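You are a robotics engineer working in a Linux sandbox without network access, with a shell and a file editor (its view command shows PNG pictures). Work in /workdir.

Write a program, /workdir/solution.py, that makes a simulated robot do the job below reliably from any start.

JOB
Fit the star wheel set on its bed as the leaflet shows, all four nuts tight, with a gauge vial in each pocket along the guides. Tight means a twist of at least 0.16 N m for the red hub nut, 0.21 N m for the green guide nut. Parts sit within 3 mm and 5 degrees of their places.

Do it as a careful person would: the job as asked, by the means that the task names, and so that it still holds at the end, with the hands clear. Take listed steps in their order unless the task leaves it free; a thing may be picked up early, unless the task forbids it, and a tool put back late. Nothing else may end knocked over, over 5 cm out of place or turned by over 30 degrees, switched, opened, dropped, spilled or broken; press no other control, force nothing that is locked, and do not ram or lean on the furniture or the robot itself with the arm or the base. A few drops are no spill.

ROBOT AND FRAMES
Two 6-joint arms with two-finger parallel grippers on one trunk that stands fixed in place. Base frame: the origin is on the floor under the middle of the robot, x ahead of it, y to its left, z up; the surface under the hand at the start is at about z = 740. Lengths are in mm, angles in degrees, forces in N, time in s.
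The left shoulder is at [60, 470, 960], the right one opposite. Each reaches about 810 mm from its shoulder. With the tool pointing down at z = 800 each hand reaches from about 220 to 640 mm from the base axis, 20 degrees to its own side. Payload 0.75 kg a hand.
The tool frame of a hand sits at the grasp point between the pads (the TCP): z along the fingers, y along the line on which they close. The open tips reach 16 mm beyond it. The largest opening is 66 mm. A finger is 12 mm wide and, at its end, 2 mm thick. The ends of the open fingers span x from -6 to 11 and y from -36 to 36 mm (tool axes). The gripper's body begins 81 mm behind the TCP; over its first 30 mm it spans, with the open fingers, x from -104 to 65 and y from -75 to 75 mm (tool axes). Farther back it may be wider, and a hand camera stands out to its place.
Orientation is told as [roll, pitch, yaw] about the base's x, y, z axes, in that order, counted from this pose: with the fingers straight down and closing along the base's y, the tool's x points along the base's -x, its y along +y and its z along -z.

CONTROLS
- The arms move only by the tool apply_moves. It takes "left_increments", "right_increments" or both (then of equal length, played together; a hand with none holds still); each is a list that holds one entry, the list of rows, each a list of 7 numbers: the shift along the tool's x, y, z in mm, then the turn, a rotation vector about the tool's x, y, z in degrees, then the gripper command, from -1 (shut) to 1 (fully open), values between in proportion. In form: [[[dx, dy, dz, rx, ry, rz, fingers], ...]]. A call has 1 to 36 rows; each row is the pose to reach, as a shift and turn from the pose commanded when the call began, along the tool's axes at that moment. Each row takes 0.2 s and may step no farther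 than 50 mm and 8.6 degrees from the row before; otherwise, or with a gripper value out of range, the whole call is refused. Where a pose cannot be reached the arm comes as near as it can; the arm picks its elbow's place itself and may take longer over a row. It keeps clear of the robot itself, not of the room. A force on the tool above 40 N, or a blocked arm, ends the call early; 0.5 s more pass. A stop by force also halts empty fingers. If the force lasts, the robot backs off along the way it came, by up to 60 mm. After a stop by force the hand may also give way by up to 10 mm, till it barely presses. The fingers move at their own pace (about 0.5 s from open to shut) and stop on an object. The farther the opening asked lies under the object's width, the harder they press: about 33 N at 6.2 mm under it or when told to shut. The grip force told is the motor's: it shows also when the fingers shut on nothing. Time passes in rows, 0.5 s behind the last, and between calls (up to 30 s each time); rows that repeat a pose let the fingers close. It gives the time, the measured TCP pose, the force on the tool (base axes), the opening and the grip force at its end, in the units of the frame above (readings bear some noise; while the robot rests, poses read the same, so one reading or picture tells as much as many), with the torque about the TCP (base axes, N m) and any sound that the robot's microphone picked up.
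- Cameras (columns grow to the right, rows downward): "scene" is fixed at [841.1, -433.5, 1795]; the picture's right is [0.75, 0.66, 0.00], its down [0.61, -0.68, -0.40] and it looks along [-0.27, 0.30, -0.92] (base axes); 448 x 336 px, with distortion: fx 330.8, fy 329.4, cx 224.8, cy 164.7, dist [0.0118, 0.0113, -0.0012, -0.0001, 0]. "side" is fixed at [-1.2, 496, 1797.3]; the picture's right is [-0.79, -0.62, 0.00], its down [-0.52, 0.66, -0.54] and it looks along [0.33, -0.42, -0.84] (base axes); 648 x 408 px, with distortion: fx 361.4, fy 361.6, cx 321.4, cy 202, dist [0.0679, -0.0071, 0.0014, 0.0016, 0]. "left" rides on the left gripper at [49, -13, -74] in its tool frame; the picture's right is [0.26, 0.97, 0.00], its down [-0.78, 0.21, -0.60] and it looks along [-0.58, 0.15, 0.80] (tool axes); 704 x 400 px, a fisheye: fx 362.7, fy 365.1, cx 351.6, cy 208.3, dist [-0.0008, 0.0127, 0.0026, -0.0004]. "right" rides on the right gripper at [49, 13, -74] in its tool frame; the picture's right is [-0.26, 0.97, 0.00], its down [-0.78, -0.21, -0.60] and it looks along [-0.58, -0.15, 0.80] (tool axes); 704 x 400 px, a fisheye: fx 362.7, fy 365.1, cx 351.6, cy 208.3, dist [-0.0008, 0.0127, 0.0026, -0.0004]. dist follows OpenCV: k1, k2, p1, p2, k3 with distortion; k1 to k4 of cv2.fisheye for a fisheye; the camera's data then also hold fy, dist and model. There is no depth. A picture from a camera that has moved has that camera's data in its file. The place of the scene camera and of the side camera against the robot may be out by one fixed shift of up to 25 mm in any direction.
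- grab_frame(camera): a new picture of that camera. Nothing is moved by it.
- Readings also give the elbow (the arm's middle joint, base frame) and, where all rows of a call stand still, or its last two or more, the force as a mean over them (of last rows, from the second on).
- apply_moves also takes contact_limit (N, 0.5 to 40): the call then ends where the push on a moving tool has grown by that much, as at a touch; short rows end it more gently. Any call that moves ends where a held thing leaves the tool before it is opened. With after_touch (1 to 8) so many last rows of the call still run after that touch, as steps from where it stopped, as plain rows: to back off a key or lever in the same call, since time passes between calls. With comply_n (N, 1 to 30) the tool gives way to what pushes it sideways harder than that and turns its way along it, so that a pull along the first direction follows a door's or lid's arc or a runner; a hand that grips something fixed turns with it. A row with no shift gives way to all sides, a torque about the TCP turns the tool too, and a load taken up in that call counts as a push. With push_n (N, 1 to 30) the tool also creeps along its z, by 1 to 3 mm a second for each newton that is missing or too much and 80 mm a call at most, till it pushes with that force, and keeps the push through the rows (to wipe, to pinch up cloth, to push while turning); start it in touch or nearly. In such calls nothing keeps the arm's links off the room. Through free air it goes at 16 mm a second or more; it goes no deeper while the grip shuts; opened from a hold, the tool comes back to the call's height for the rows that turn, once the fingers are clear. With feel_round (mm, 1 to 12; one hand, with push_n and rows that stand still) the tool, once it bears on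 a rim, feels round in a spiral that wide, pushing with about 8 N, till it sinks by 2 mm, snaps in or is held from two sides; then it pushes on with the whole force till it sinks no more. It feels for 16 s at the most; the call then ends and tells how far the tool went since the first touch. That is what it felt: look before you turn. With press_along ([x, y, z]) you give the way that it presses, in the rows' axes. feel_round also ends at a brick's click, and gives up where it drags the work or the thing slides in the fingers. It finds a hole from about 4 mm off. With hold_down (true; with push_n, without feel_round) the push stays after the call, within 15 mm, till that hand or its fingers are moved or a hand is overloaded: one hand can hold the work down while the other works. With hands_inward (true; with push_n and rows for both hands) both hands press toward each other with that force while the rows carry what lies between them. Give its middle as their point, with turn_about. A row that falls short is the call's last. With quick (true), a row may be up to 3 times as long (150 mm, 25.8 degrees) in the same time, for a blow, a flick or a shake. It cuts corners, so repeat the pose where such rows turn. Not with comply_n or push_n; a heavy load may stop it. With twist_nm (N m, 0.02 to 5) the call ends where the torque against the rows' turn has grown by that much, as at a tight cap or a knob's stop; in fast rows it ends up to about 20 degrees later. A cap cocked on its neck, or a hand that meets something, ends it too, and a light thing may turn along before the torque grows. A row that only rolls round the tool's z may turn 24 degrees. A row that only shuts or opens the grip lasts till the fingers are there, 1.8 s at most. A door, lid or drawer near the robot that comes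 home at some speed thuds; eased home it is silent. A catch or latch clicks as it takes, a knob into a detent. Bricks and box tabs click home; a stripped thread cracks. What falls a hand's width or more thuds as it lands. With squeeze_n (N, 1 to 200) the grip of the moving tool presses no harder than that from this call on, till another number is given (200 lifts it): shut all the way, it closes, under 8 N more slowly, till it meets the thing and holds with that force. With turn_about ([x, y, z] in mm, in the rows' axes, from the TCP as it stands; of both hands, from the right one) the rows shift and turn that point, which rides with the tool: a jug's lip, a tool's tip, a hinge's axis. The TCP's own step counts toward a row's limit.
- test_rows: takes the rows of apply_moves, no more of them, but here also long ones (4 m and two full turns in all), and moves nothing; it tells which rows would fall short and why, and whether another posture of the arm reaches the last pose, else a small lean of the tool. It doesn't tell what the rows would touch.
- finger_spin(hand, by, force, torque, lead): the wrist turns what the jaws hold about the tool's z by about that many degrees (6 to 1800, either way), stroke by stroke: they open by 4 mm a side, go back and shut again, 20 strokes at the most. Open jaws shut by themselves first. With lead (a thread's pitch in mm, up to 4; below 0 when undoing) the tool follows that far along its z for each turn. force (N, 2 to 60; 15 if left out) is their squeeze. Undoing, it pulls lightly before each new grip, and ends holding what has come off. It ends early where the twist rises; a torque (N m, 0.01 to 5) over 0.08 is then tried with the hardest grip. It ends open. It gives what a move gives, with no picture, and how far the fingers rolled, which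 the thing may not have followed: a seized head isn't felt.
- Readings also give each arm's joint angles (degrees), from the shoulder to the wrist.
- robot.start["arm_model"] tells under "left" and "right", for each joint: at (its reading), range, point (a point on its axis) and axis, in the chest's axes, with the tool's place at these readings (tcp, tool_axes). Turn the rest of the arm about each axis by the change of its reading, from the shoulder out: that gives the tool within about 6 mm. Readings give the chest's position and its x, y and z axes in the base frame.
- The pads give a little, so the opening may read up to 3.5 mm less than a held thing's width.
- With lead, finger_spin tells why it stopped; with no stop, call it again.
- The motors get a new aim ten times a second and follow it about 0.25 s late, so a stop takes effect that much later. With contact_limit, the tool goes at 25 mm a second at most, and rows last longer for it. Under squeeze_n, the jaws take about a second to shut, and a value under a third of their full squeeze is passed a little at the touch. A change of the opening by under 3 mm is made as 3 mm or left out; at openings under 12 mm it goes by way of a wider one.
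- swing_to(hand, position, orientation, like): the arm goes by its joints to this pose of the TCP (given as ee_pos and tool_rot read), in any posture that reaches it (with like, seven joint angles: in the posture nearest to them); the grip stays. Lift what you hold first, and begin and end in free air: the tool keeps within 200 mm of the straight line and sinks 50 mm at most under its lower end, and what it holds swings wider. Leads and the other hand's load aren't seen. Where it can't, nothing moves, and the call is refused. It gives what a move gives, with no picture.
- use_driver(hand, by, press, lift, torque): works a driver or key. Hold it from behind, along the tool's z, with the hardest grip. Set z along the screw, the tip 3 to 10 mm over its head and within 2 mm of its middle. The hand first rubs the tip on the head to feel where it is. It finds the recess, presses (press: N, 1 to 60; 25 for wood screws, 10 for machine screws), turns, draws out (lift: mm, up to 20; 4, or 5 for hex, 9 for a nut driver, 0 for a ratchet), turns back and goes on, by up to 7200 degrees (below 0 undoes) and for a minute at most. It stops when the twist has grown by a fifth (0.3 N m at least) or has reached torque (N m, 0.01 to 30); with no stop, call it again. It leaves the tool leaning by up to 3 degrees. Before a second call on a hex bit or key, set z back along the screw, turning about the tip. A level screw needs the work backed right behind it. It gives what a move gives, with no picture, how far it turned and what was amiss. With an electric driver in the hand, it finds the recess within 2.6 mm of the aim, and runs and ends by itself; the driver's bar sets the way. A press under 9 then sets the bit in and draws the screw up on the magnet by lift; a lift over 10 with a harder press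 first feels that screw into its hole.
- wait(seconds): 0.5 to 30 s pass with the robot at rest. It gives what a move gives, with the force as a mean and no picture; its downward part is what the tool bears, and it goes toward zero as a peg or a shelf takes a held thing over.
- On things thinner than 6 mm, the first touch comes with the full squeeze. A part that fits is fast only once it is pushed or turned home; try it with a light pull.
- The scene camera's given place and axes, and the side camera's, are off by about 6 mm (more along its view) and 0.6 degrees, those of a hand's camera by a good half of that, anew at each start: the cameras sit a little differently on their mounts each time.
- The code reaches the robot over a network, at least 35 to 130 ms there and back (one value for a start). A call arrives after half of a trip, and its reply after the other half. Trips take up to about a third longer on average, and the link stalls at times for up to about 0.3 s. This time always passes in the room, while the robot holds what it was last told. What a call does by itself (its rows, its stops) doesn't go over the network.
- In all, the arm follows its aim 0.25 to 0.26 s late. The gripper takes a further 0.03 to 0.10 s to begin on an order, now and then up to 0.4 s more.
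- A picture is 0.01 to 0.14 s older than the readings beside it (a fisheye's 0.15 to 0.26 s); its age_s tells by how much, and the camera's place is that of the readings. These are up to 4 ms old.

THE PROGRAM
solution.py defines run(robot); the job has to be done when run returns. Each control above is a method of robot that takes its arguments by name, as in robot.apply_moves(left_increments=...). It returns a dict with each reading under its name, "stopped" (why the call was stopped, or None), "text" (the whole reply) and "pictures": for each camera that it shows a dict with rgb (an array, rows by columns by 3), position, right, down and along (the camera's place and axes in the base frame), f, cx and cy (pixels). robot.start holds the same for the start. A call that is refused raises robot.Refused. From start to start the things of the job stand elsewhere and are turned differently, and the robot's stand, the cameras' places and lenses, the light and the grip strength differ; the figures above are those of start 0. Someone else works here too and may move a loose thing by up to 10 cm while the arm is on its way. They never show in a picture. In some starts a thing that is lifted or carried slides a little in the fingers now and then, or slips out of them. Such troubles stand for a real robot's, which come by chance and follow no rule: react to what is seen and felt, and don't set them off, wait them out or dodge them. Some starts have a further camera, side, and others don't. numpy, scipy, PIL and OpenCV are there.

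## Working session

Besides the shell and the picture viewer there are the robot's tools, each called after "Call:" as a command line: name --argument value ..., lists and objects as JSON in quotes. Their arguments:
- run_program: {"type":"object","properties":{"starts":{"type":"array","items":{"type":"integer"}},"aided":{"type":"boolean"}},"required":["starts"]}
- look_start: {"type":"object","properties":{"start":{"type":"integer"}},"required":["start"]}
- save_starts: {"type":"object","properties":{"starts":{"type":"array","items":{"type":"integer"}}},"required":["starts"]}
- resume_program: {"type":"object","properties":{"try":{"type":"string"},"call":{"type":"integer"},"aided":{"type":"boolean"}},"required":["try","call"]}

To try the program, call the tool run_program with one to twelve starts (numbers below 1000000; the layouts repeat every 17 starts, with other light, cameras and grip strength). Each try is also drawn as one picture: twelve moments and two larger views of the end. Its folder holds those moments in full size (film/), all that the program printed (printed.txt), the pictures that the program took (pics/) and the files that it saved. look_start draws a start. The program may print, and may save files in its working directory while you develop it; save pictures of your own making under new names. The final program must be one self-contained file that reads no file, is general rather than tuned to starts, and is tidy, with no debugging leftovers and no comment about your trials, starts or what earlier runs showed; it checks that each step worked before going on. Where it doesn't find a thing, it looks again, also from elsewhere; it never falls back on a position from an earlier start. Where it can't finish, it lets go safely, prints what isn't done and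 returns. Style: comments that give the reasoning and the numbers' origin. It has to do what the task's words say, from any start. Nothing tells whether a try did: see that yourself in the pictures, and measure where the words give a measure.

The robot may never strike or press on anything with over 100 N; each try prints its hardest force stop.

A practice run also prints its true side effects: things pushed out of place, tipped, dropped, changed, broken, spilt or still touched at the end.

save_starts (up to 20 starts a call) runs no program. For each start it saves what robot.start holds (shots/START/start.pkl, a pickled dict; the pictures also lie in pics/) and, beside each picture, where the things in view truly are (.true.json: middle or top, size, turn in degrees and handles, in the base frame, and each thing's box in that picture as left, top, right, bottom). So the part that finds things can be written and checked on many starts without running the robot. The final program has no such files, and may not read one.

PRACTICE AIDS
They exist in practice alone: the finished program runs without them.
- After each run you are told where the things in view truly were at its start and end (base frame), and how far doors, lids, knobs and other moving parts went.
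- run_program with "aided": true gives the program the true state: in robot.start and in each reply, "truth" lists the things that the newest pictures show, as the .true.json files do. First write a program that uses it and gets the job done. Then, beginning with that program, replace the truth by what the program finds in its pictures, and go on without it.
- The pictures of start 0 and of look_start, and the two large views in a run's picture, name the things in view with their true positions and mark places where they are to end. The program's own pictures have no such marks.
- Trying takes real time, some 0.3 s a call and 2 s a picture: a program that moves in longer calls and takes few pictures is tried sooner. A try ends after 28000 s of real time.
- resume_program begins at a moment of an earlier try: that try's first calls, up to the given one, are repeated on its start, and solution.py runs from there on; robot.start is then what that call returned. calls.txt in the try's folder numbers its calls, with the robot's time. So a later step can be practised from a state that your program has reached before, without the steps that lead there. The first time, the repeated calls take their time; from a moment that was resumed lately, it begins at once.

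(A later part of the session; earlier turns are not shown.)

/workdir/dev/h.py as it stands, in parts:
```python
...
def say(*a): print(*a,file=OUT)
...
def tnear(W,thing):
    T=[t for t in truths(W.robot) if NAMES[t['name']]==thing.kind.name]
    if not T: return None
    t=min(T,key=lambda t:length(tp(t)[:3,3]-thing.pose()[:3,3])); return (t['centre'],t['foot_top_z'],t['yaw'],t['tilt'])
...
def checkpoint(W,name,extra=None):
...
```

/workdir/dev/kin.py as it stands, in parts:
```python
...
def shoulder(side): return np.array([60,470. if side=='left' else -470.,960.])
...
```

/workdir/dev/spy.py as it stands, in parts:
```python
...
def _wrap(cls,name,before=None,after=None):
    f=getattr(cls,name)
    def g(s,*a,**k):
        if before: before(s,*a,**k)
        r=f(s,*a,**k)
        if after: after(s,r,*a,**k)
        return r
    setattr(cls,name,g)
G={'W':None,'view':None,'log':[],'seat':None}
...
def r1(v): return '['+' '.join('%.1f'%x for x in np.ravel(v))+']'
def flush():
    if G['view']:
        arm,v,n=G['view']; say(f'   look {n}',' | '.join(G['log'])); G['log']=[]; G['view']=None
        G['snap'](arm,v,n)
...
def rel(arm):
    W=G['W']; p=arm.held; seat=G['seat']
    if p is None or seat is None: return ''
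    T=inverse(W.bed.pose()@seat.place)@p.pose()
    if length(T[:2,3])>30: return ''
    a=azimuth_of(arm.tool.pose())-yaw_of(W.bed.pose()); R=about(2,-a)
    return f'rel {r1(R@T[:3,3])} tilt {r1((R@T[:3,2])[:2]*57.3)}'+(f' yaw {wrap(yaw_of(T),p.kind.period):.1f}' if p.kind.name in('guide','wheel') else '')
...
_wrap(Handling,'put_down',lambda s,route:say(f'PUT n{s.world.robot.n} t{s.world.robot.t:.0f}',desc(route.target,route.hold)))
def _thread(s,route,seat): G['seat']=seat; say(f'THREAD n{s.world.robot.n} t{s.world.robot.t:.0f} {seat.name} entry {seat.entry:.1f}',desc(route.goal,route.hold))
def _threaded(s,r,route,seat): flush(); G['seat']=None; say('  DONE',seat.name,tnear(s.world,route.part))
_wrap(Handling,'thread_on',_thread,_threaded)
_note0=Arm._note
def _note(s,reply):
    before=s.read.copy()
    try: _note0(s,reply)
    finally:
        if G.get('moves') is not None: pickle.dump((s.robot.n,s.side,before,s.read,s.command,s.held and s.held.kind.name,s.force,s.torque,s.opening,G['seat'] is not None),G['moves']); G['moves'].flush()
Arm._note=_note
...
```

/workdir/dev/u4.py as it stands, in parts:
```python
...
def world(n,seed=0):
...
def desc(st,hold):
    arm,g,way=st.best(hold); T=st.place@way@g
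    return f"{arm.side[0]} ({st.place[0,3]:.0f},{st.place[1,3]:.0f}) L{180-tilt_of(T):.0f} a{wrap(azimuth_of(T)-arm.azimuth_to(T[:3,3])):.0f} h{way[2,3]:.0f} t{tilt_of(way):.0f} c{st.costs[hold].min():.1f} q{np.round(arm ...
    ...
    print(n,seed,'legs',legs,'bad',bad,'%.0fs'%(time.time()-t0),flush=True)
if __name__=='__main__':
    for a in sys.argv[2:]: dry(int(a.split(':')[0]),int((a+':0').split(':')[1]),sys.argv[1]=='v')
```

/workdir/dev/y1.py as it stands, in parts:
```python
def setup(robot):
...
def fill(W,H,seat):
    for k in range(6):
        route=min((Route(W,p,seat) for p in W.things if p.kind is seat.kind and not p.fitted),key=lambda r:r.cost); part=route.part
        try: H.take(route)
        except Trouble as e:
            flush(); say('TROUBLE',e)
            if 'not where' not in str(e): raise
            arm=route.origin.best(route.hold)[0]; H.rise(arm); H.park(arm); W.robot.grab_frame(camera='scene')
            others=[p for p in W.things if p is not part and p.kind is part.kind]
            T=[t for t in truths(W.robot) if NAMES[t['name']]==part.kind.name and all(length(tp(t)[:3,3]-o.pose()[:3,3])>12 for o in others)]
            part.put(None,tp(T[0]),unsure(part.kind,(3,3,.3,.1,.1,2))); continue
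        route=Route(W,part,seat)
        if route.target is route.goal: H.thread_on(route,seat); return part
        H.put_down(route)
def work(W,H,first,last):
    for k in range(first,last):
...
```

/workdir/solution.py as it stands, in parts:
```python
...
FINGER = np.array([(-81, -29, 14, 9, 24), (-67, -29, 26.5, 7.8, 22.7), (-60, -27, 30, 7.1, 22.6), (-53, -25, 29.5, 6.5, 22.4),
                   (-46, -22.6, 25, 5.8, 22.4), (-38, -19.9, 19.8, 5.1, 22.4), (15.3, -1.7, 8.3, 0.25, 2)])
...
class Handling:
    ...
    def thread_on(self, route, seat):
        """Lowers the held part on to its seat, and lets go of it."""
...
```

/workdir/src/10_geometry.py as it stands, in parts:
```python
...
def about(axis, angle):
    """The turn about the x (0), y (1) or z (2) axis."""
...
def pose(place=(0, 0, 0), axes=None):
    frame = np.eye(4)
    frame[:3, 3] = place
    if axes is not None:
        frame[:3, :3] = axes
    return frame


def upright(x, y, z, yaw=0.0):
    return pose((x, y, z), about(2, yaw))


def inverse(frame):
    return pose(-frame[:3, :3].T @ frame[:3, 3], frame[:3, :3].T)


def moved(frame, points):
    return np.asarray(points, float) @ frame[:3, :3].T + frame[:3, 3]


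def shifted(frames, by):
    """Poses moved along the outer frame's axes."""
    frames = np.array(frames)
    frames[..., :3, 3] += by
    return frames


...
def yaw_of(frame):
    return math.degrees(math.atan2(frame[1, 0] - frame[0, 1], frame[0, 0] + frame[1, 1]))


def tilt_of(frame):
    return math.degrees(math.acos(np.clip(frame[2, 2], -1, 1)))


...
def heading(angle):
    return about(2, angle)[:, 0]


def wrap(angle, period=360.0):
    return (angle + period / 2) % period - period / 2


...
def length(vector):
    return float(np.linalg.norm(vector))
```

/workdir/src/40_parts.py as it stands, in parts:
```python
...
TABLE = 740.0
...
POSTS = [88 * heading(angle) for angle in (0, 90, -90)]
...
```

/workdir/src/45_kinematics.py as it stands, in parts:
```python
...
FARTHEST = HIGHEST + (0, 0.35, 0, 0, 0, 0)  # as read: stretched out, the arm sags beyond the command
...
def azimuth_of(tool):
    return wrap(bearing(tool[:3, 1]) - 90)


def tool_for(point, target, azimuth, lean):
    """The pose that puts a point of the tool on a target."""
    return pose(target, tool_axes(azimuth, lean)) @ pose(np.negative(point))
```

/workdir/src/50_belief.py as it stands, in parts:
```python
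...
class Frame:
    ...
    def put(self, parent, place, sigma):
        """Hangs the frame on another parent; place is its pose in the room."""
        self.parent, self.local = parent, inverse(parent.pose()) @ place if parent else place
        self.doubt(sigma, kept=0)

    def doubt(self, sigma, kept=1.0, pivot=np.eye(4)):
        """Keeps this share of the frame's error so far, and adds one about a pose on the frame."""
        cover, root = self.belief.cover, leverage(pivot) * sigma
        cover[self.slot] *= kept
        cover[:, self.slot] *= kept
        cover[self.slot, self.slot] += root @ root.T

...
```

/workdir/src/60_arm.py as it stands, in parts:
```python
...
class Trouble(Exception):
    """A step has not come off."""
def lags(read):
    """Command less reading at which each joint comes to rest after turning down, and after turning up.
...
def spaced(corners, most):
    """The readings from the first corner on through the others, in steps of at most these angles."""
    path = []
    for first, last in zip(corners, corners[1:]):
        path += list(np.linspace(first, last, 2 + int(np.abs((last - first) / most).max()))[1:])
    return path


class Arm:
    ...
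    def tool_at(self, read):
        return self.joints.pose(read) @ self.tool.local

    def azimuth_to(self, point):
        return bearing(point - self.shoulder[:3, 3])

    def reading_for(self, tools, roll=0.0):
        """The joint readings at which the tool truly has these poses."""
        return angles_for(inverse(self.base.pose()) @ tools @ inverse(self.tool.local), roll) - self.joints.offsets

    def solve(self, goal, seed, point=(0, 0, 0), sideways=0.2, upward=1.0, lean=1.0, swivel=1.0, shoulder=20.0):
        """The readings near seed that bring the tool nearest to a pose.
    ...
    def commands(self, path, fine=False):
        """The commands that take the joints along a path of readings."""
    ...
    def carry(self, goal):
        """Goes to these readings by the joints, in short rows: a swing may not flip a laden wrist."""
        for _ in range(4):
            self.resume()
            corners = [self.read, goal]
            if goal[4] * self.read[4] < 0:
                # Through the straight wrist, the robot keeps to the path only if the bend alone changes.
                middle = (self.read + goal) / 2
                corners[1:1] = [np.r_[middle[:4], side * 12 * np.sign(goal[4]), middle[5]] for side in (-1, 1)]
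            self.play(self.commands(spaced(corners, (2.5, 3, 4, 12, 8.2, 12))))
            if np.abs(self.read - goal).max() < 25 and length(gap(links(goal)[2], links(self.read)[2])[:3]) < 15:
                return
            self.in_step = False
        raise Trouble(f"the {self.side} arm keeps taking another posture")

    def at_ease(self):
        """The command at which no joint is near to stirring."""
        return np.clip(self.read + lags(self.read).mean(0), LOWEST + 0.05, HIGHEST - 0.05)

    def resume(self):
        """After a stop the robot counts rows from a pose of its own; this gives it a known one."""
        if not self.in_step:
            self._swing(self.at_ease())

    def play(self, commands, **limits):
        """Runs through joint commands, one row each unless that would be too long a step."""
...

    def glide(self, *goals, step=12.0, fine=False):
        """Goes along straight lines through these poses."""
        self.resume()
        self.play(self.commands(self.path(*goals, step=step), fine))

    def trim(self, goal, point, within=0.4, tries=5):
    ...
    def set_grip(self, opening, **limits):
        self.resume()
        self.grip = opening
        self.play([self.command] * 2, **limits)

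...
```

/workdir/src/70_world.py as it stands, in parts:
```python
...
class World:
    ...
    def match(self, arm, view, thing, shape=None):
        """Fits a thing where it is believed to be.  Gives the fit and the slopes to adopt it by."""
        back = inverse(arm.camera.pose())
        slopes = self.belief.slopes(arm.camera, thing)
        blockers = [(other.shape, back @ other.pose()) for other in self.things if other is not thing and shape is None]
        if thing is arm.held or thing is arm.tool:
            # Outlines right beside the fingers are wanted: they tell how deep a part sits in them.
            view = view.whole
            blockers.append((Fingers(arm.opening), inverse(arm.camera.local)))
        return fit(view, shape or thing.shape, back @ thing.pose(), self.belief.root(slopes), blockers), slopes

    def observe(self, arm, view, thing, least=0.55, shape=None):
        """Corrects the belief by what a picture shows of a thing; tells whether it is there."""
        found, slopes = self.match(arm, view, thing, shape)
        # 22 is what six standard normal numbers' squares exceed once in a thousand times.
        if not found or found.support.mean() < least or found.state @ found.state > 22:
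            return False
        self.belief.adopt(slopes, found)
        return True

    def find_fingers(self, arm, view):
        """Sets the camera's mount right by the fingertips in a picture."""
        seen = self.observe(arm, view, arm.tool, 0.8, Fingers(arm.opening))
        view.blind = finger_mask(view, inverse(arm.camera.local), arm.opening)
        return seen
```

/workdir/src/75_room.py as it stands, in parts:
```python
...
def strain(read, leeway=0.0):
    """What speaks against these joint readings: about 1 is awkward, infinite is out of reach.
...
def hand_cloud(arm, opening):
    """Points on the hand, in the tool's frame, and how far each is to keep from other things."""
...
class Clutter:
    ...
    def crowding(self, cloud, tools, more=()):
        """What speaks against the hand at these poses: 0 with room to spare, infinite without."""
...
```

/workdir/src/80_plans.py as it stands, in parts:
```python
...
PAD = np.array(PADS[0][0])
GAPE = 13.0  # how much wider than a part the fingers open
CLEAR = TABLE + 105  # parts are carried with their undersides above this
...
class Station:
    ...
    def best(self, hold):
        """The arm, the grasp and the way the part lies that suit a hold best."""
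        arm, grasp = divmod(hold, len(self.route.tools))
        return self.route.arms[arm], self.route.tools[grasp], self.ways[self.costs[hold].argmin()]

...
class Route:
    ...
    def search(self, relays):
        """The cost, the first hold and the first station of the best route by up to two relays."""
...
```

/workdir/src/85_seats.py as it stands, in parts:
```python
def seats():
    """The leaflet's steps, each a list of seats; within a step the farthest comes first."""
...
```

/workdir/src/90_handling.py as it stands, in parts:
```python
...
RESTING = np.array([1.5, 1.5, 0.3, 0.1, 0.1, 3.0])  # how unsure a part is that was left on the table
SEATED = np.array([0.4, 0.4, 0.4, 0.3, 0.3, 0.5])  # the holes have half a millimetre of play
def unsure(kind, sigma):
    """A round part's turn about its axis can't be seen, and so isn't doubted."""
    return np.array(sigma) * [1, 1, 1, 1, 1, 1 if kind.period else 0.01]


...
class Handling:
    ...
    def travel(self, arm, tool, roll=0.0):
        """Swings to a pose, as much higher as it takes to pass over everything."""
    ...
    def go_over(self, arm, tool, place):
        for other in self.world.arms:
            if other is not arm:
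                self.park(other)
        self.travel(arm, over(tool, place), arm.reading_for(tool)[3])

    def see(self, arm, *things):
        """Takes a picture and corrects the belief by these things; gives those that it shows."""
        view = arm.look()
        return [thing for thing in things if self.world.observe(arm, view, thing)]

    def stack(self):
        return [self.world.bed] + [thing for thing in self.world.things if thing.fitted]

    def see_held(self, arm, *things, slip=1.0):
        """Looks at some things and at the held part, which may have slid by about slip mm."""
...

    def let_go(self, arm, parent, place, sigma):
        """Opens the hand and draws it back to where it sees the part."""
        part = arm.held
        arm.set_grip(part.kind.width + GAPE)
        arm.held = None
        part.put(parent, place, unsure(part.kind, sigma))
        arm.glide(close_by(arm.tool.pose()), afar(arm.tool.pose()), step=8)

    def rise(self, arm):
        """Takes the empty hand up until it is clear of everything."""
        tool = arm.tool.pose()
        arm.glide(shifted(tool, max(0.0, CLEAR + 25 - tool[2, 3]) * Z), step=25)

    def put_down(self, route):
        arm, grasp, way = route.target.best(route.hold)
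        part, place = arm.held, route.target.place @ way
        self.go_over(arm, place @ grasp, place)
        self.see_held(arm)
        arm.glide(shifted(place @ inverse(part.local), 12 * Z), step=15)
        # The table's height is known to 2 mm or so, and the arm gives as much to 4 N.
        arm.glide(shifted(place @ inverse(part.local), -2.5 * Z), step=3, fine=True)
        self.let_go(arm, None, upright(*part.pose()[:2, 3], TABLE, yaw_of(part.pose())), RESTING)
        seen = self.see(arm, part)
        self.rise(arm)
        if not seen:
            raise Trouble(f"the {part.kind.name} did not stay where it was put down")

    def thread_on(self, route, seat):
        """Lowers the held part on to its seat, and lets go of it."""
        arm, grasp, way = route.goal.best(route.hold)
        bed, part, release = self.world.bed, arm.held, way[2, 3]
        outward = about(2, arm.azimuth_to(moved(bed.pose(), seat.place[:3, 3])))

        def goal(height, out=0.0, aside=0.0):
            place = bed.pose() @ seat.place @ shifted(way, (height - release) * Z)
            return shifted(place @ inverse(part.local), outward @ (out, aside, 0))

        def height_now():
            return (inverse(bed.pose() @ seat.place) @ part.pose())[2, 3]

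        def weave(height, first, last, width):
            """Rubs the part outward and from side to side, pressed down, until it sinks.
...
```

```bash
cd /workdir && python - <<'E'
p='src/60_arm.py'; s=open(p).read()
s=s.replace('''    def glide(self, *goals, step=12.0, fine=False):
        """Goes along straight lines through these poses."""
        self.resume()
        self.play(self.commands(self.path(*goals, step=step), fine))
''','''    def follow(self, path, fine=False):
        self.resume()
        self.play(self.commands(path, fine))

    def glide(self, *goals, step=12.0, fine=False):
        """Goes along straight lines through these poses."""
        self.follow(self.path(*goals, step=step), fine)
''').replace('''            self.resume()
            self.play(self.commands([self.solve(goal, self.read, point, sideways=0.1, lean=0.7, swivel=0.3, shoulder=0.15)], fine=True))
''','''            self.follow([self.solve(goal, self.read, point, sideways=0.1, lean=0.7, swivel=0.3, shoulder=0.15)], fine=True)
''').replace('''            self.resume()
            corners = [self.read, goal]''','''            corners = [self.read, goal]''').replace("self.play(self.commands(spaced(corners, (2.5, 3, 4, 12, 8.2, 12))))","self.follow(spaced(corners, (2.5, 3, 4, 12, 8.2, 12)))")
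open(p,'w').write(s)

p='src/70_world.py'; s=open(p).read()
s=s.replace('''        if thing is arm.held or thing is arm.tool:
''','''        if length((inverse(arm.tool.pose()) @ thing.pose())[:3, 3]) < 45 or thing is arm.held:
''')
s=s.replace('''    def find_fingers(''','''    def observe_turned(self, arm, view, thing):
        """Like observe, for a nut that may have turned by any angle."""
        start, scores = thing.local, {}
        thing.doubt((0, 0, 0, 0, 0, 8))
        for yaw in (0, 20, -20):
            thing.local = start @ upright(0, 0, 0, yaw)
            found = self.match(arm, view, thing)[0]
            scores[yaw] = found.support.mean() if found else 0
        thing.local = start @ upright(0, 0, 0, max(scores, key=scores.get))
        return self.observe(arm, view, thing, 0.45)

    def find_fingers(''')
open(p,'w').write(s)

p='src/90_handling.py'; s=open(p).read()
a=s.index("    def let_go(")
s=s[:a]+'''    def rise(self, arm):
        """Takes the empty hand up until it is clear of everything."""
        tool = arm.tool.pose()
        if tool[2, 3] < CLEAR + 15:
            arm.glide(shifted(tool, (CLEAR + 25 - tool[2, 3]) * Z), step=15)

    def let_go(self, arm, parent, place, sigma):
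        part = arm.held
        arm.set_grip(part.kind.width + GAPE)
        arm.held = None
        part.put(parent, place, unsure(part.kind, sigma))
        self.rise(arm)

    def inspect(self, arm, point, *things):
        """Looks at a point from as steeply above as the arm gets; gives those things that it sees."""
        for lean in (20, 30, 38, 44, 50, 55):
            back = max(110, (CLEAR + 25 - point[2]) / heading(lean)[0])
            tool = tool_for(back * Z, point, arm.azimuth_to(point), lean)
            if strain(arm.reading_for(tool)) < 1:
                break
        self.travel(arm, tool)
        return self.see(arm, *things)

    def put_down(self, route):
        arm, grasp, way = route.target.best(route.hold)
        part, place = arm.held, route.target.place @ way
        self.go_over(arm, place @ grasp, place)
        self.see_held(arm)
        arm.glide(shifted(place @ inverse(part.local), 12 * Z), step=15)
        # The table's height is known to 2 mm or so, and the arm gives as much to 4 N.
        arm.glide(shifted(place @ inverse(part.local), -2.5 * Z), step=3, fine=True)
        self.let_go(arm, None, upright(*part.pose()[:2, 3], TABLE, yaw_of(part.pose())), RESTING)
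'''
open(p,'w').write(s)
open('src/92_threading.py','w').write('''

class Threading:
    """Lowers a held part on to its seat, and lets go of it.

    The holes have a millimetre of play and the arm is no better than that, so the part is
    pressed down lightly and rubbed about until it sinks.
    """

    # From, to (in mm outward from the shoulder) and half the width of each search.
    SEARCHES = ((-1.8, 3, 1.8), (-3.5, 4, 2.2), (-5, 5, 3), (-5, 5, 3))

    def __init__(self, handling, route, seat):
        self.handling, self.seat, self.part = handling, seat, route.part
        self.arm, _, self.way = route.goal.best(route.hold)
        self.release = self.way[2, 3]
        self.holes = POSTS if seat.kind.name == "guide" else [0 * Z]

    def place(self):
        return self.handling.world.bed.pose() @ self.seat.place

    def goal(self, height, out=0.0, aside=0.0, twist=0.0):
        """The tool's pose for the part at this height over its seat, and this much beside it."""
        place = self.place() @ upright(0, 0, height - self.release, twist) @ self.way
        return shifted(place @ inverse(self.part.local), about(2, self.arm.azimuth_to(place[:3, 3])) @ (out, aside, 0))

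    def height(self):
        """Of the part's highest hole over its seat."""
        return moved(inverse(self.place()) @ self.part.pose(), self.holes)[:, 2].max()

    def look(self, give):
        """A push bends the arm and shifts the part in the fingers by about give mm."""
        self.arm.tool.doubt(give * np.array([1, 0.5, 0.5, 0.1, 0.2, 0.1]))
        self.handling.see_held(self.arm, *self.handling.stack(), slip=give)

    def weave(self, height, out, width):
        """Rubs the part to both sides and 0.8 mm outward, the arm aiming at this height.

        The wrist gives way outward under the push, and the shoulder moves smoothly only while
        it keeps its direction: so the search runs that way.  A guide's holes want a twist too.
        """
        path = [self.arm.read]
        for k in range(1, 7):
            at = out + 0.8 * k / 6
            twist = 0.6 * width * heading(170 * at)[1] if len(self.holes) > 1 else 0
            path.append(self.arm.solve(self.goal(height, at, width * heading(60 * k)[1], twist), path[-1]))
            path[-1][1] = max(path[-1][1], path[-2][1])
        self.arm.follow(path[1:], fine=True)

    def has_sunk(self, out):
        """Lying on a stud's top, a part reads up to 3 mm too low, or more if it tips in the fingers."""
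        entry = self.seat.entry
        if self.height() > entry - 3.5:
            return False
        self.look(0.7)
        if entry - 5.5 < self.height() < entry - 2:
            self.arm.glide(self.goal(entry - 9, min(out, 0)), step=2, fine=True)
            self.look(0.7)
        return self.height() <= entry - 5.5

    def enter(self):
        arm, entry = self.arm, self.seat.entry
        for first, last, width in self.SEARCHES:
            arm.glide(self.goal(entry + 10, first))
            self.look(0.3)
            # 5 mm too low, the arm presses with about 6 N.
            arm.glide(self.goal(entry + 2, first), self.goal(entry - 5, first), step=2, fine=True)
            for out in np.arange(first, last, 0.8):
                if self.has_sunk(out):
                    return
                self.weave(entry - 5, out, width)
            if self.has_sunk(last):
                return
            arm.glide(shifted(arm.tool.pose(), 14 * Z), step=4)
            self.look(0.7)
        raise Trouble(f"{self.seat.name} does not go on")

    def lower(self):
        """Now the stud guides the part.  Friction would wedge it if it bore outward on the stud."""
        for _ in range(7):
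            start = self.height()
            if start < self.release + 3:
                return
            aim = max(self.release - 1.5, start - 18)
            self.arm.glide(self.goal(aim, -0.7), step=3, fine=True)
            self.look(0.4)
            if self.height() > aim + 4.5:
                for out in (-2.4, -1.6, -0.8, 0):
                    self.weave(self.height() - 5, out, 1.5)
                self.look(0.7)

    def run(self):
        handling, arm, part = self.handling, self.arm, self.part
        handling.go_over(arm, self.goal(self.release), self.place() @ self.way)
        self.look(1.0)
        self.enter()
        self.lower()
        yaw = yaw_of(inverse(self.place()) @ part.pose())
        if part.kind.name in ("guide", "wheel"):
            yaw -= wrap(yaw, part.kind.period)
        aim = moved(arm.tool.pose(), PAD)
        handling.let_go(arm, handling.world.bed, self.place() @ upright(0, 0, 0, yaw), SEATED * (1, 1, 1, 1, 1, 4))
        part.fitted = True
        if part not in handling.inspect(arm, np.r_[aim[:2], self.place()[2, 3]], *handling.stack()):
            raise Trouble(f"{self.seat.name} is not seen on its seat")
''')
open('src/94_tightening.py','w').write('''

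class Tightening:
    """Runs a nut down and tightens it, swivelling the leaning hand round it stroke by stroke.

    The shoulder moves in jerks, so it stands still meanwhile and the hand's lean gives instead.
    """

    PITCH = 1.25
    # Points of the tool to put on the nut's axis, and the degrees of stroke that each has to gain.
    PADS = (((3.3, 0, 10), 0), ((1, 0, 13.5), 3), ((0, 0, 15), 5), ((0, 0, 17), 9), ((0, 0, 19), 14))

    def __init__(self, handling, nut):
        self.handling, self.world, self.nut = handling, handling.world, nut
        self.open = 2 * nut.kind.radius + 8
        self.plan()

    def centre(self):
        return moved(self.nut.pose(), self.nut.kind.grip * Z)

    def swivelled(self, arm, pad, read, azimuth):
        """The readings, with the same shoulder, at which the hand points along this azimuth."""
        lean = 180 - tilt_of(arm.tool_at(read))
        return arm.solve(tool_for(pad, self.centre(), azimuth, lean), read, pad, sideways=0.1, upward=0.2, lean=30, swivel=0.5, shoulder=0.01)

    def sweep(self, arm, pad):
        """The readings, a degree of azimuth apart, through which a hand has reach and room."""
        centre, clutter, cloud = self.centre(), self.world.clutter(self.nut), hand_cloud(arm, self.open)
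        azimuth = arm.azimuth_to(centre)
        reads = arm.reading_for(np.array([tool_for(pad, centre, azimuth, lean) for lean in np.arange(25, 66, 0.5)]))
        reads = list(reads[(reads[:, 1] < FARTHEST[1] - 0.2) & (reads[:, 4] > 8)][:1])
        for side in (-1, 1) if reads else ():
            reads.reverse()
            for by in range(1, 41):
                read = self.swivelled(arm, pad, reads[-1], azimuth + side * by)
                # With the forearm rolled by 90 degrees, the hand swivels no farther.
                if abs(read[3]) > 68:
                    break
                reads.append(read)
        runs = [[]]
        for read in reads[::-1]:
            if np.isfinite(clutter.crowding(cloud, [arm.tool_at(read)])):
                runs[-1].append(read)
            else:
                runs.append([])
        reads = max(runs, key=len)
        while len(reads) > 61:
            reads.pop(0 if abs(reads[0][3]) > abs(reads[-1][3]) else -1)
        return reads

    def plan(self):
        choices = [(self.sweep(arm, pad), price, arm, pad) for pad, price in self.PADS for arm in self.world.arms]
        reads, _, self.arm, self.pad = max(choices, key=lambda choice: len(choice[0]) - choice[1] if len(choice[0]) > 8 else -np.inf)
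        if len(reads) <= 8:
            raise Trouble(f"no hand can turn the {self.nut.kind.name}")
        self.middle = reads[len(reads) // 2]
        self.first, self.last = (azimuth_of(self.arm.tool_at(read)) for read in (reads[0], reads[-1]))

    def swivel(self, azimuth):
        arm, path = self.arm, [self.arm.read]
        start = azimuth_of(arm.tool.pose())
        for at in np.linspace(start, azimuth, 2 + int(abs(azimuth - start) / 6))[1:]:
            path.append(self.swivelled(arm, self.pad, path[-1], at))
        arm.follow(spaced(path, (3, 2, 3, 13, 7, 13)))

    def look(self):
        view = self.arm.look()
        for thing in self.handling.stack():
            if thing is not self.nut:
                self.world.observe(self.arm, view, thing)
        return self.world.observe_turned(self.arm, view, self.nut)

    def approach(self):
        arm, handling = self.arm, self.handling
        axes = arm.tool_at(self.middle)[:3, :3]

        def goal():
            return pose(self.centre(), axes) @ pose(np.negative(self.pad))

        handling.go_over(arm, goal(), self.nut.pose())
        arm.set_grip(self.open)
        for height in (22, 0):
            arm.glide(shifted(goal(), height * Z), step=6)
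            self.look()
        arm.follow([arm.at_ease() - lags(arm.read).mean(0)])
        arm.play([arm.at_ease()])

    def stroke(self, squeeze):
        arm, nut = self.arm, self.nut
        self.swivel(self.first)
        arm.set_grip(0, squeeze_n=squeeze)
        start = azimuth_of(arm.tool.pose())
        self.swivel(self.last)
        turned = azimuth_of(arm.tool.pose()) - start
        nut.local = nut.local @ upright(0, 0, self.PITCH * turned / 360, turned)
        nut.doubt((0, 0, self.PITCH * turned / 360, 0, 0, 0))
        arm.set_grip(self.open)
''')
E
cat > dev/u5.py <<'E'
src=open('/workdir/dev/u4.py').read().split("if __name__")[0]; exec(src)
for a in sys.argv[1:]:
    n,seed=map(int,a.split(':')); W=world(n,seed); H=Handling(W); o=[]
    for seat in seats()[:12]:
        p=next(p for p in W.things if p.kind is seat.kind and not p.fitted)
        p.put(W.bed,W.bed.pose()@seat.place,np.ones(6)); p.fitted=True
        if 'nut' in seat.name:
            p.local=p.local@pose((0,0,-7.5)); t=time.time()
            try:
                T=Tightening(H,p); a0=T.arm.azimuth_to(T.centre()); o.append(f'{T.arm.side[0]} p{T.pad[2]} {T.first-a0:.0f}..{T.last-a0:.0f} L{180-tilt_of(T.arm.tool_at(T.middle)):.0f} q{T.middle[1]:.0f} b{T.middle[4]:.0f} {time.time()-t:.1f}s')
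            except Trouble as e: o.append('NONE')
    print(a,' | '.join(o))
E
python dev/u5.py 0:0 0:1 1:2 2:3 4:4 6:5 7:6 8:7 9:8 10:9 3:15
```

```text
0:0 l p19 8..-11 L58 q70 b18 0.2s | l p10 30..-30 L25 q55 b51 0.7s | r p10 30..-30 L26 q69 b63 1.1s | l p10 30..-30 L32 q69 b57 1.5s
0:1 l p17 2..-8 L62 q70 b10 0.2s | l p10 26..-34 L25 q56 b49 0.7s | r p10 32..-28 L27 q70 b64 1.2s | l p10 27..-33 L32 q69 b55 1.4s
1:2 l p19 3..-9 L61 q70 b10 0.3s | l p10 23..-37 L25 q56 b48 0.7s | r p10 30..-30 L26 q69 b61 1.6s | l p10 24..-36 L32 q70 b54 1.5s
2:3 NONE | l p10 30..-30 L25 q57 b53 0.7s | r p10 29..-31 L26 q70 b63 1.0s | l p10 30..-30 L33 q69 b56 1.5s
4:4 l p19 6..-11 L59 q70 b20 0.2s | l p10 32..-28 L25 q56 b55 0.7s | r p10 38..-22 L27 q70 b68 1.1s | l p10 32..-28 L32 q69 b61 1.4s
6:5 l p19 6..-10 L59 q70 b13 0.2s | l p10 32..-28 L25 q56 b48 0.7s | r p10 24..-36 L27 q70 b64 1.1s | l p10 32..-28 L32 q69 b55 1.4s
7:6 l p17 4..-11 L59 q70 b15 0.3s | l p10 29..-31 L25 q54 b49 0.7s | r p10 34..-26 L26 q68 b61 1.1s | l p10 29..-31 L32 q69 b57 1.5s
8:7 l p19 5..-11 L60 q70 b16 0.2s | l p10 27..-33 L25 q56 b52 0.7s | r p10 32..-28 L29 q69 b62 1.3s | l p10 27..-33 L32 q69 b59 1.2s
9:8 l p19 2..-6 L64 q70 b13 0.1s | l p10 29..-31 L25 q57 b56 0.7s | r p10 32..-28 L27 q68 b61 1.0s | l p10 29..-31 L33 q70 b61 1.4s
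10:9 l p19 7..-11 L59 q70 b14 0.2s | l p10 32..-28 L25 q55 b48 0.7s | r p10 30..-30 L25 q69 b66 1.2s | l p10 32..-28 L32 q69 b55 1.5s
3:15 l p10 28..-29 L44 q70 b38 1.7s | l p10 29..-31 L25 q46 b41 1.1s | l p10 30..-30 L41 q69 b42 1.6s | l p10 29..-31 L25 q61 b57 1.1s
```

```bash
cd /workdir && cat > src/94_tightening.py <<'E'


class Tightening:
    """Spins a nut down with the fingertips, then grips it and swivels the hand to tighten it.

    The shoulder moves in jerks, so it stands still meanwhile and the hand's lean gives instead.
    """

    PITCH = 1.25
    TIP = np.array([FINGER[-1, 2], 0, FINGER[-1, 0]])  # the lowest point of the leaning fingers
    # Points of the tool to put on the nut's axis, and the degrees of stroke that each has to gain.
    PADS = (((3.3, 0, 10), 0), ((1, 0, 13.5), 2), ((0, 0, 15), 3.5), ((0, 0, 17), 7), ((0, 0, 19), 12), ((0, 0, 21), 18))

    def __init__(self, handling, nut):
        self.handling, self.world, self.nut = handling, handling.world, nut
        self.open = 2 * nut.kind.radius + 8
        self.arm = min(self.world.arms, key=lambda arm: length(arm.shoulder[:3, 3] - nut.pose()[:3, 3]))
        self.azimuth = self.arm.azimuth_to(nut.pose()[:3, 3])

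    def spot(self, out, aside, height):
        return self.nut.pose()[:3, 3] + about(2, self.azimuth) @ (out, aside, height)

    def steepest(self, point, target):
        """The readings that put a point of the tool on a target with the least lean, if any do."""
        reads = self.arm.reading_for(np.array([tool_for(point, target, self.azimuth, lean) for lean in np.arange(25, 67, 0.5)]))
        return list(reads[(reads[:, 1] < FARTHEST[1] - 0.2) & (reads[:, 4] > 6)][:1])

    def solve(self, read, point, target, azimuth):
        lean = 180 - tilt_of(self.arm.tool_at(read))
        return self.arm.solve(tool_for(point, target, azimuth, lean), read, point, sideways=0.1, upward=0.2, lean=30, swivel=0.5, shoulder=0.01)

    def look(self):
        view = self.arm.look()
        for thing in self.handling.stack():
            if thing is not self.nut:
                self.world.observe(self.arm, view, thing)
        return self.world.observe_turned(self.arm, view, self.nut)

    def approach(self, read, opening):
        """Comes down to these readings by sight, and leaves the shoulder at ease there."""
        arm = self.arm
        offset = inverse(self.nut.pose()) @ arm.tool_at(read)
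        self.handling.go_over(arm, self.nut.pose() @ offset, self.nut.pose())
        arm.set_grip(opening)
        goal = self.nut.pose() @ offset
        for height in (20, 0):
            arm.glide(shifted(goal, height * Z), step=6)
            before = self.nut.pose()[:3, 3]
            self.look()
            goal = shifted(goal, self.nut.pose()[:3, 3] - before)
        arm.play([arm.at_ease()])

    def brush(self, passes, depth=4.5):
        """Wipes the shut fingertips across the near half of the nut's top, from right to left."""
        size, top, path = 0.56 * self.nut.kind.radius, self.nut.kind.height, [self.arm.read]
        for aside, height in [(0, 6), (-1, 6), (-1, -depth), (-1, -depth), (-0.3, -depth), (0.4, -depth), (1, -depth), (1, 6), (1, 6)] * passes:
            path.append(self.solve(path[-1], self.TIP, self.spot(-size, aside * size, top + height), self.azimuth))
        self.arm.follow(path[1:])

    def sweep(self, pad):
        """The readings, a degree of azimuth apart, through which the hand has reach and room."""
        centre, clutter = self.spot(0, 0, self.nut.kind.grip), self.world.clutter(self.nut)
        points, margins = hand_cloud(self.arm, self.open)
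        reads = self.steepest(pad, centre)
        for side in (-1, 1) if reads else ():
            reads.reverse()
            for by in range(1, 16):
                read = self.solve(reads[-1], pad, centre, self.azimuth + side * by)
                # With the forearm rolled by 90 degrees, the hand swivels no farther.
                if abs(read[3]) > 72:
                    break
                reads.append(read)
        runs = [[]]
        for read in reads[::-1]:
            if np.isfinite(clutter.crowding((points, 0.7 * margins), [self.arm.tool_at(read)])):
                runs[-1].append(read)
            else:
                runs.append([])
        return max(runs, key=len)

    def plan(self):
        choices = [(self.sweep(pad), price, pad) for pad, price in self.PADS]
        reads, _, self.pad = max(choices, key=lambda choice: min(len(choice[0]), 21) - choice[1] if len(choice[0]) > 6 else -np.inf)
        if len(reads) <= 6:
            raise Trouble(f"the hand cannot grip the {self.nut.kind.name}")
        self.first, self.last = (azimuth_of(self.arm.tool_at(read)) for read in (reads[0], reads[-1]))
        return reads[len(reads) // 2]

    def swivel(self, azimuth):
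        arm, path = self.arm, [self.arm.read]
        start = azimuth_of(arm.tool.pose())
        for at in np.linspace(start, azimuth, 2 + int(abs(azimuth - start) / 3))[1:]:
            path.append(self.solve(path[-1], self.pad, self.spot(0, 0, self.nut.kind.grip), at))
        arm.follow(spaced(path, (3, 2, 3, 10, 7, 10)))
E
cat > dev/y3.py <<'E'

def tr(W,p):
    t=tnear(W,p); return (t[1][0],t[2],t[3]) if t else (0,0,0)
def brushing(W,H,nut,plan):
    T=Tightening(H,nut); arm=T.arm; size=0.56*nut.kind.radius
    r=T.steepest(T.TIP,T.spot(-size,0,nut.kind.height-2))[0]
    T.approach(T.solve(r,T.TIP,T.spot(-size,0,nut.kind.height+7),T.azimuth),0); flush()
    say('BRUSH',nut.kind.name,arm.read,tr(W,nut)); still=0
    for k in range(40):
        passes,depth=plan[min(k,len(plan)-1)]; a=tr(W,nut); T.brush(passes,depth)
        tip=about(2,-T.azimuth)@(moved(arm.tool.pose(),T.TIP)-nut.pose()[:3,3])
        nut.doubt((0,0,.25*passes,0,0,0)); ok=T.look(); G['log']=[x for x in G['log'] if 'N ' in x][-1:]; flush(); b=tr(W,nut); d=(a[1]-b[1]+20)%360-20
        say(f'  b n{W.robot.n} t{W.robot.t:.0f} p{passes} d{depth} turned {d:.0f} truth {b} seen {ok} z {nut.local[2,3]:.1f} yaw {wrap(yaw_of(nut.pose())-b[1]-30,60):.0f} tip',r1(tip),'q1 %.2f'%arm.read[1])
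        still=still+1 if abs(d)<3 and k>=len(plan) else 0
        if still>=2: break
    H.rise(arm)
def gripping(W,H,nut,squeezes):
    T=Tightening(H,nut); arm=T.arm; mid=T.plan(); T.approach(mid,T.open); flush()
    say('GRIP',nut.kind.name,T.pad,r1([T.first-T.azimuth,T.last-T.azimuth]),arm.read,tr(W,nut))
    def s(): return f'az {azimuth_of(arm.tool.pose())-T.azimuth:.1f} pad {r1(about(2,-T.azimuth)@(moved(arm.tool.pose(),T.pad)-T.spot(0,0,nut.kind.grip)))} w {arm.opening} f {r1(arm.force)} tz {arm.torque[2]:.2f} {tr(W,nut)}'
    for sq in squeezes:
        T.swivel(T.first); say('  o',s()); arm.set_grip(0,squeeze_n=sq); say('  c',sq,s(),W.robot.last[arm.side+'_gripper_force']); T.swivel(T.last); say('  t',s()); arm.set_grip(T.open)
        ok=T.look(); G['log']=[x for x in G['log'] if 'N ' in x][-1:]; flush(); say(f'  l n{W.robot.n} seen {ok} z {nut.local[2,3]:.1f} yaw {wrap(yaw_of(nut.pose())-tr(W,nut)[1]-30,60):.0f}',tr(W,nut))
    H.rise(arm)
@guarded
def run(robot):
    W,H=setup(robot)
    for k in (8,11):
        nut=fill(W,H,seats()[k]); checkpoint(W,f'on{k}')
        brushing(W,H,nut,[(1,3),(1,3),(1,5),(1,5),(1,8),(1,8),(3,5)]); checkpoint(W,f'down{k}')
        gripping(W,H,nut,(10,10,20,20,33))
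E
cat > dev/u5.py <<'E'
src=open('/workdir/dev/u4.py').read().split("if __name__")[0]; exec(src)
for a in sys.argv[1:]:
    n,seed=map(int,a.split(':')); W=world(n,seed); H=Handling(W); o=[]
    for seat in seats()[:12]:
        p=next(p for p in W.things if p.kind is seat.kind and not p.fitted)
        p.put(W.bed,W.bed.pose()@seat.place,np.ones(6)); p.fitted=True
        if 'nut' in seat.name:
            p.local=p.local@pose((0,0,-7.5)); t=time.time()
            try:
                T=Tightening(H,p); m=T.plan(); a0=T.azimuth; r=T.steepest(T.TIP,T.spot(-8,0,24))[0]; o.append(f'{T.arm.side[0]} p{T.pad[2]} {T.first-a0:.0f}..{T.last-a0:.0f} L{180-tilt_of(T.arm.tool_at(m)):.0f} b{m[4]:.0f} brushL{180-tilt_of(T.arm.tool_at(r)):.0f}')
            except Trouble as e: o.append('NONE')
    print(a,' | '.join(o))
E
python dev/u5.py 0:0 0:1 1:2 2:3 4:4 9:8
python - <<'E'
p='/workdir/dev/spy.py'; s=open(p).read()
s=s.replace('''def _thread(s,route,seat): G['seat']=seat; say(f'THREAD n{s.world.robot.n} t{s.world.robot.t:.0f} {seat.name} entry {seat.entry:.1f}',desc(route.goal,route.hold))
def _threaded(s,r,route,seat): flush(); G['seat']=None; say('  DONE',seat.name,tnear(s.world,route.part))
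_wrap(Handling,'thread_on',_thread,_threaded)''','''def _thread(s,H,route,seat): flush(); G['seat']=seat; say(f'THREAD n{H.world.robot.n} t{H.world.robot.t:.0f} {seat.name} entry {seat.entry:.1f}',desc(route.goal,route.hold))
def _threaded(s,r): flush(); G['seat']=None; say('  DONE',s.seat.name,tnear(s.handling.world,s.part))
_wrap(Threading,'__init__',_thread); _wrap(Threading,'run',None,_threaded)
_wrap(Threading,'look',None,lambda s,r,give:(flush(),say('       >',rel(s.arm),'top %.1f'%s.height())))''')
s=s.replace("    before=s.read.copy()\n","    before=s.read.copy()\n    if 'out of reach' in reply['text'] or 'short' in reply['text']: say('  SHORT',s.robot.n,[l for l in reply['text'].split('\\n') if 'reach' in l or 'short' in l])\n")
open(p,'w').write(s)
p='/workdir/dev/y1.py'; s=open(p).read()
s=s.replace("H.thread_on(route,seat)","Threading(H,route,seat).run()").replace("        H.put_down(route)\n","        arm=route.target.best(route.hold)[0]; H.put_down(route); H.inspect(arm,moved(part.pose(),(70,0,0) if part.kind.name=='guide' else (0,0,0)),part)\n")
open(p,'w').write(s)
p='/workdir/src/70_world.py'; s=open(p).read()
s=s.replace("def observe(self, arm, view, thing, least=0.55,","def observe(self, arm, view, thing, least=0.5,")
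open(p,'w').write(s)
E
python tools/build.py dev/h.py dev/x0.py dev/spy.py dev/y1.py dev/y3.py; python -c "import ast;ast.parse(open('solution.py').read())"
```

```text
0:0 l p19 9..-11 L58 b18 brushL56 | l p10 15..-15 L25 b51 brushL25 | r p10 15..-15 L26 b63 brushL25 | l p10 15..-15 L32 b57 brushL30
0:1 l p19 6..-11 L60 b14 brushL58 | l p10 15..-15 L25 b50 brushL25 | r p10 15..-15 L26 b64 brushL25 | l p10 15..-15 L32 b55 brushL30
1:2 l p21 9..-11 L59 b13 brushL58 | l p10 15..-15 L25 b48 brushL25 | r p10 15..-15 L26 b61 brushL25 | l p10 15..-15 L32 b54 brushL30
2:3 l p21 4..-8 L62 b13 brushL60 | l p10 15..-15 L25 b53 brushL25 | r p10 15..-15 L25 b63 brushL25 | l p10 15..-15 L33 b56 brushL31
4:4 l p19 7..-11 L59 b20 brushL57 | l p10 15..-15 L25 b55 brushL25 | r p10 15..-15 L26 b68 brushL25 | l p10 15..-15 L32 b61 brushL30
9:8 l p19 3..-6 L64 b13 brushL60 | l p10 15..-15 L25 b56 brushL25 | r p10 15..-15 L27 b61 brushL25 | l p10 15..-15 L33 b61 brushL30
```

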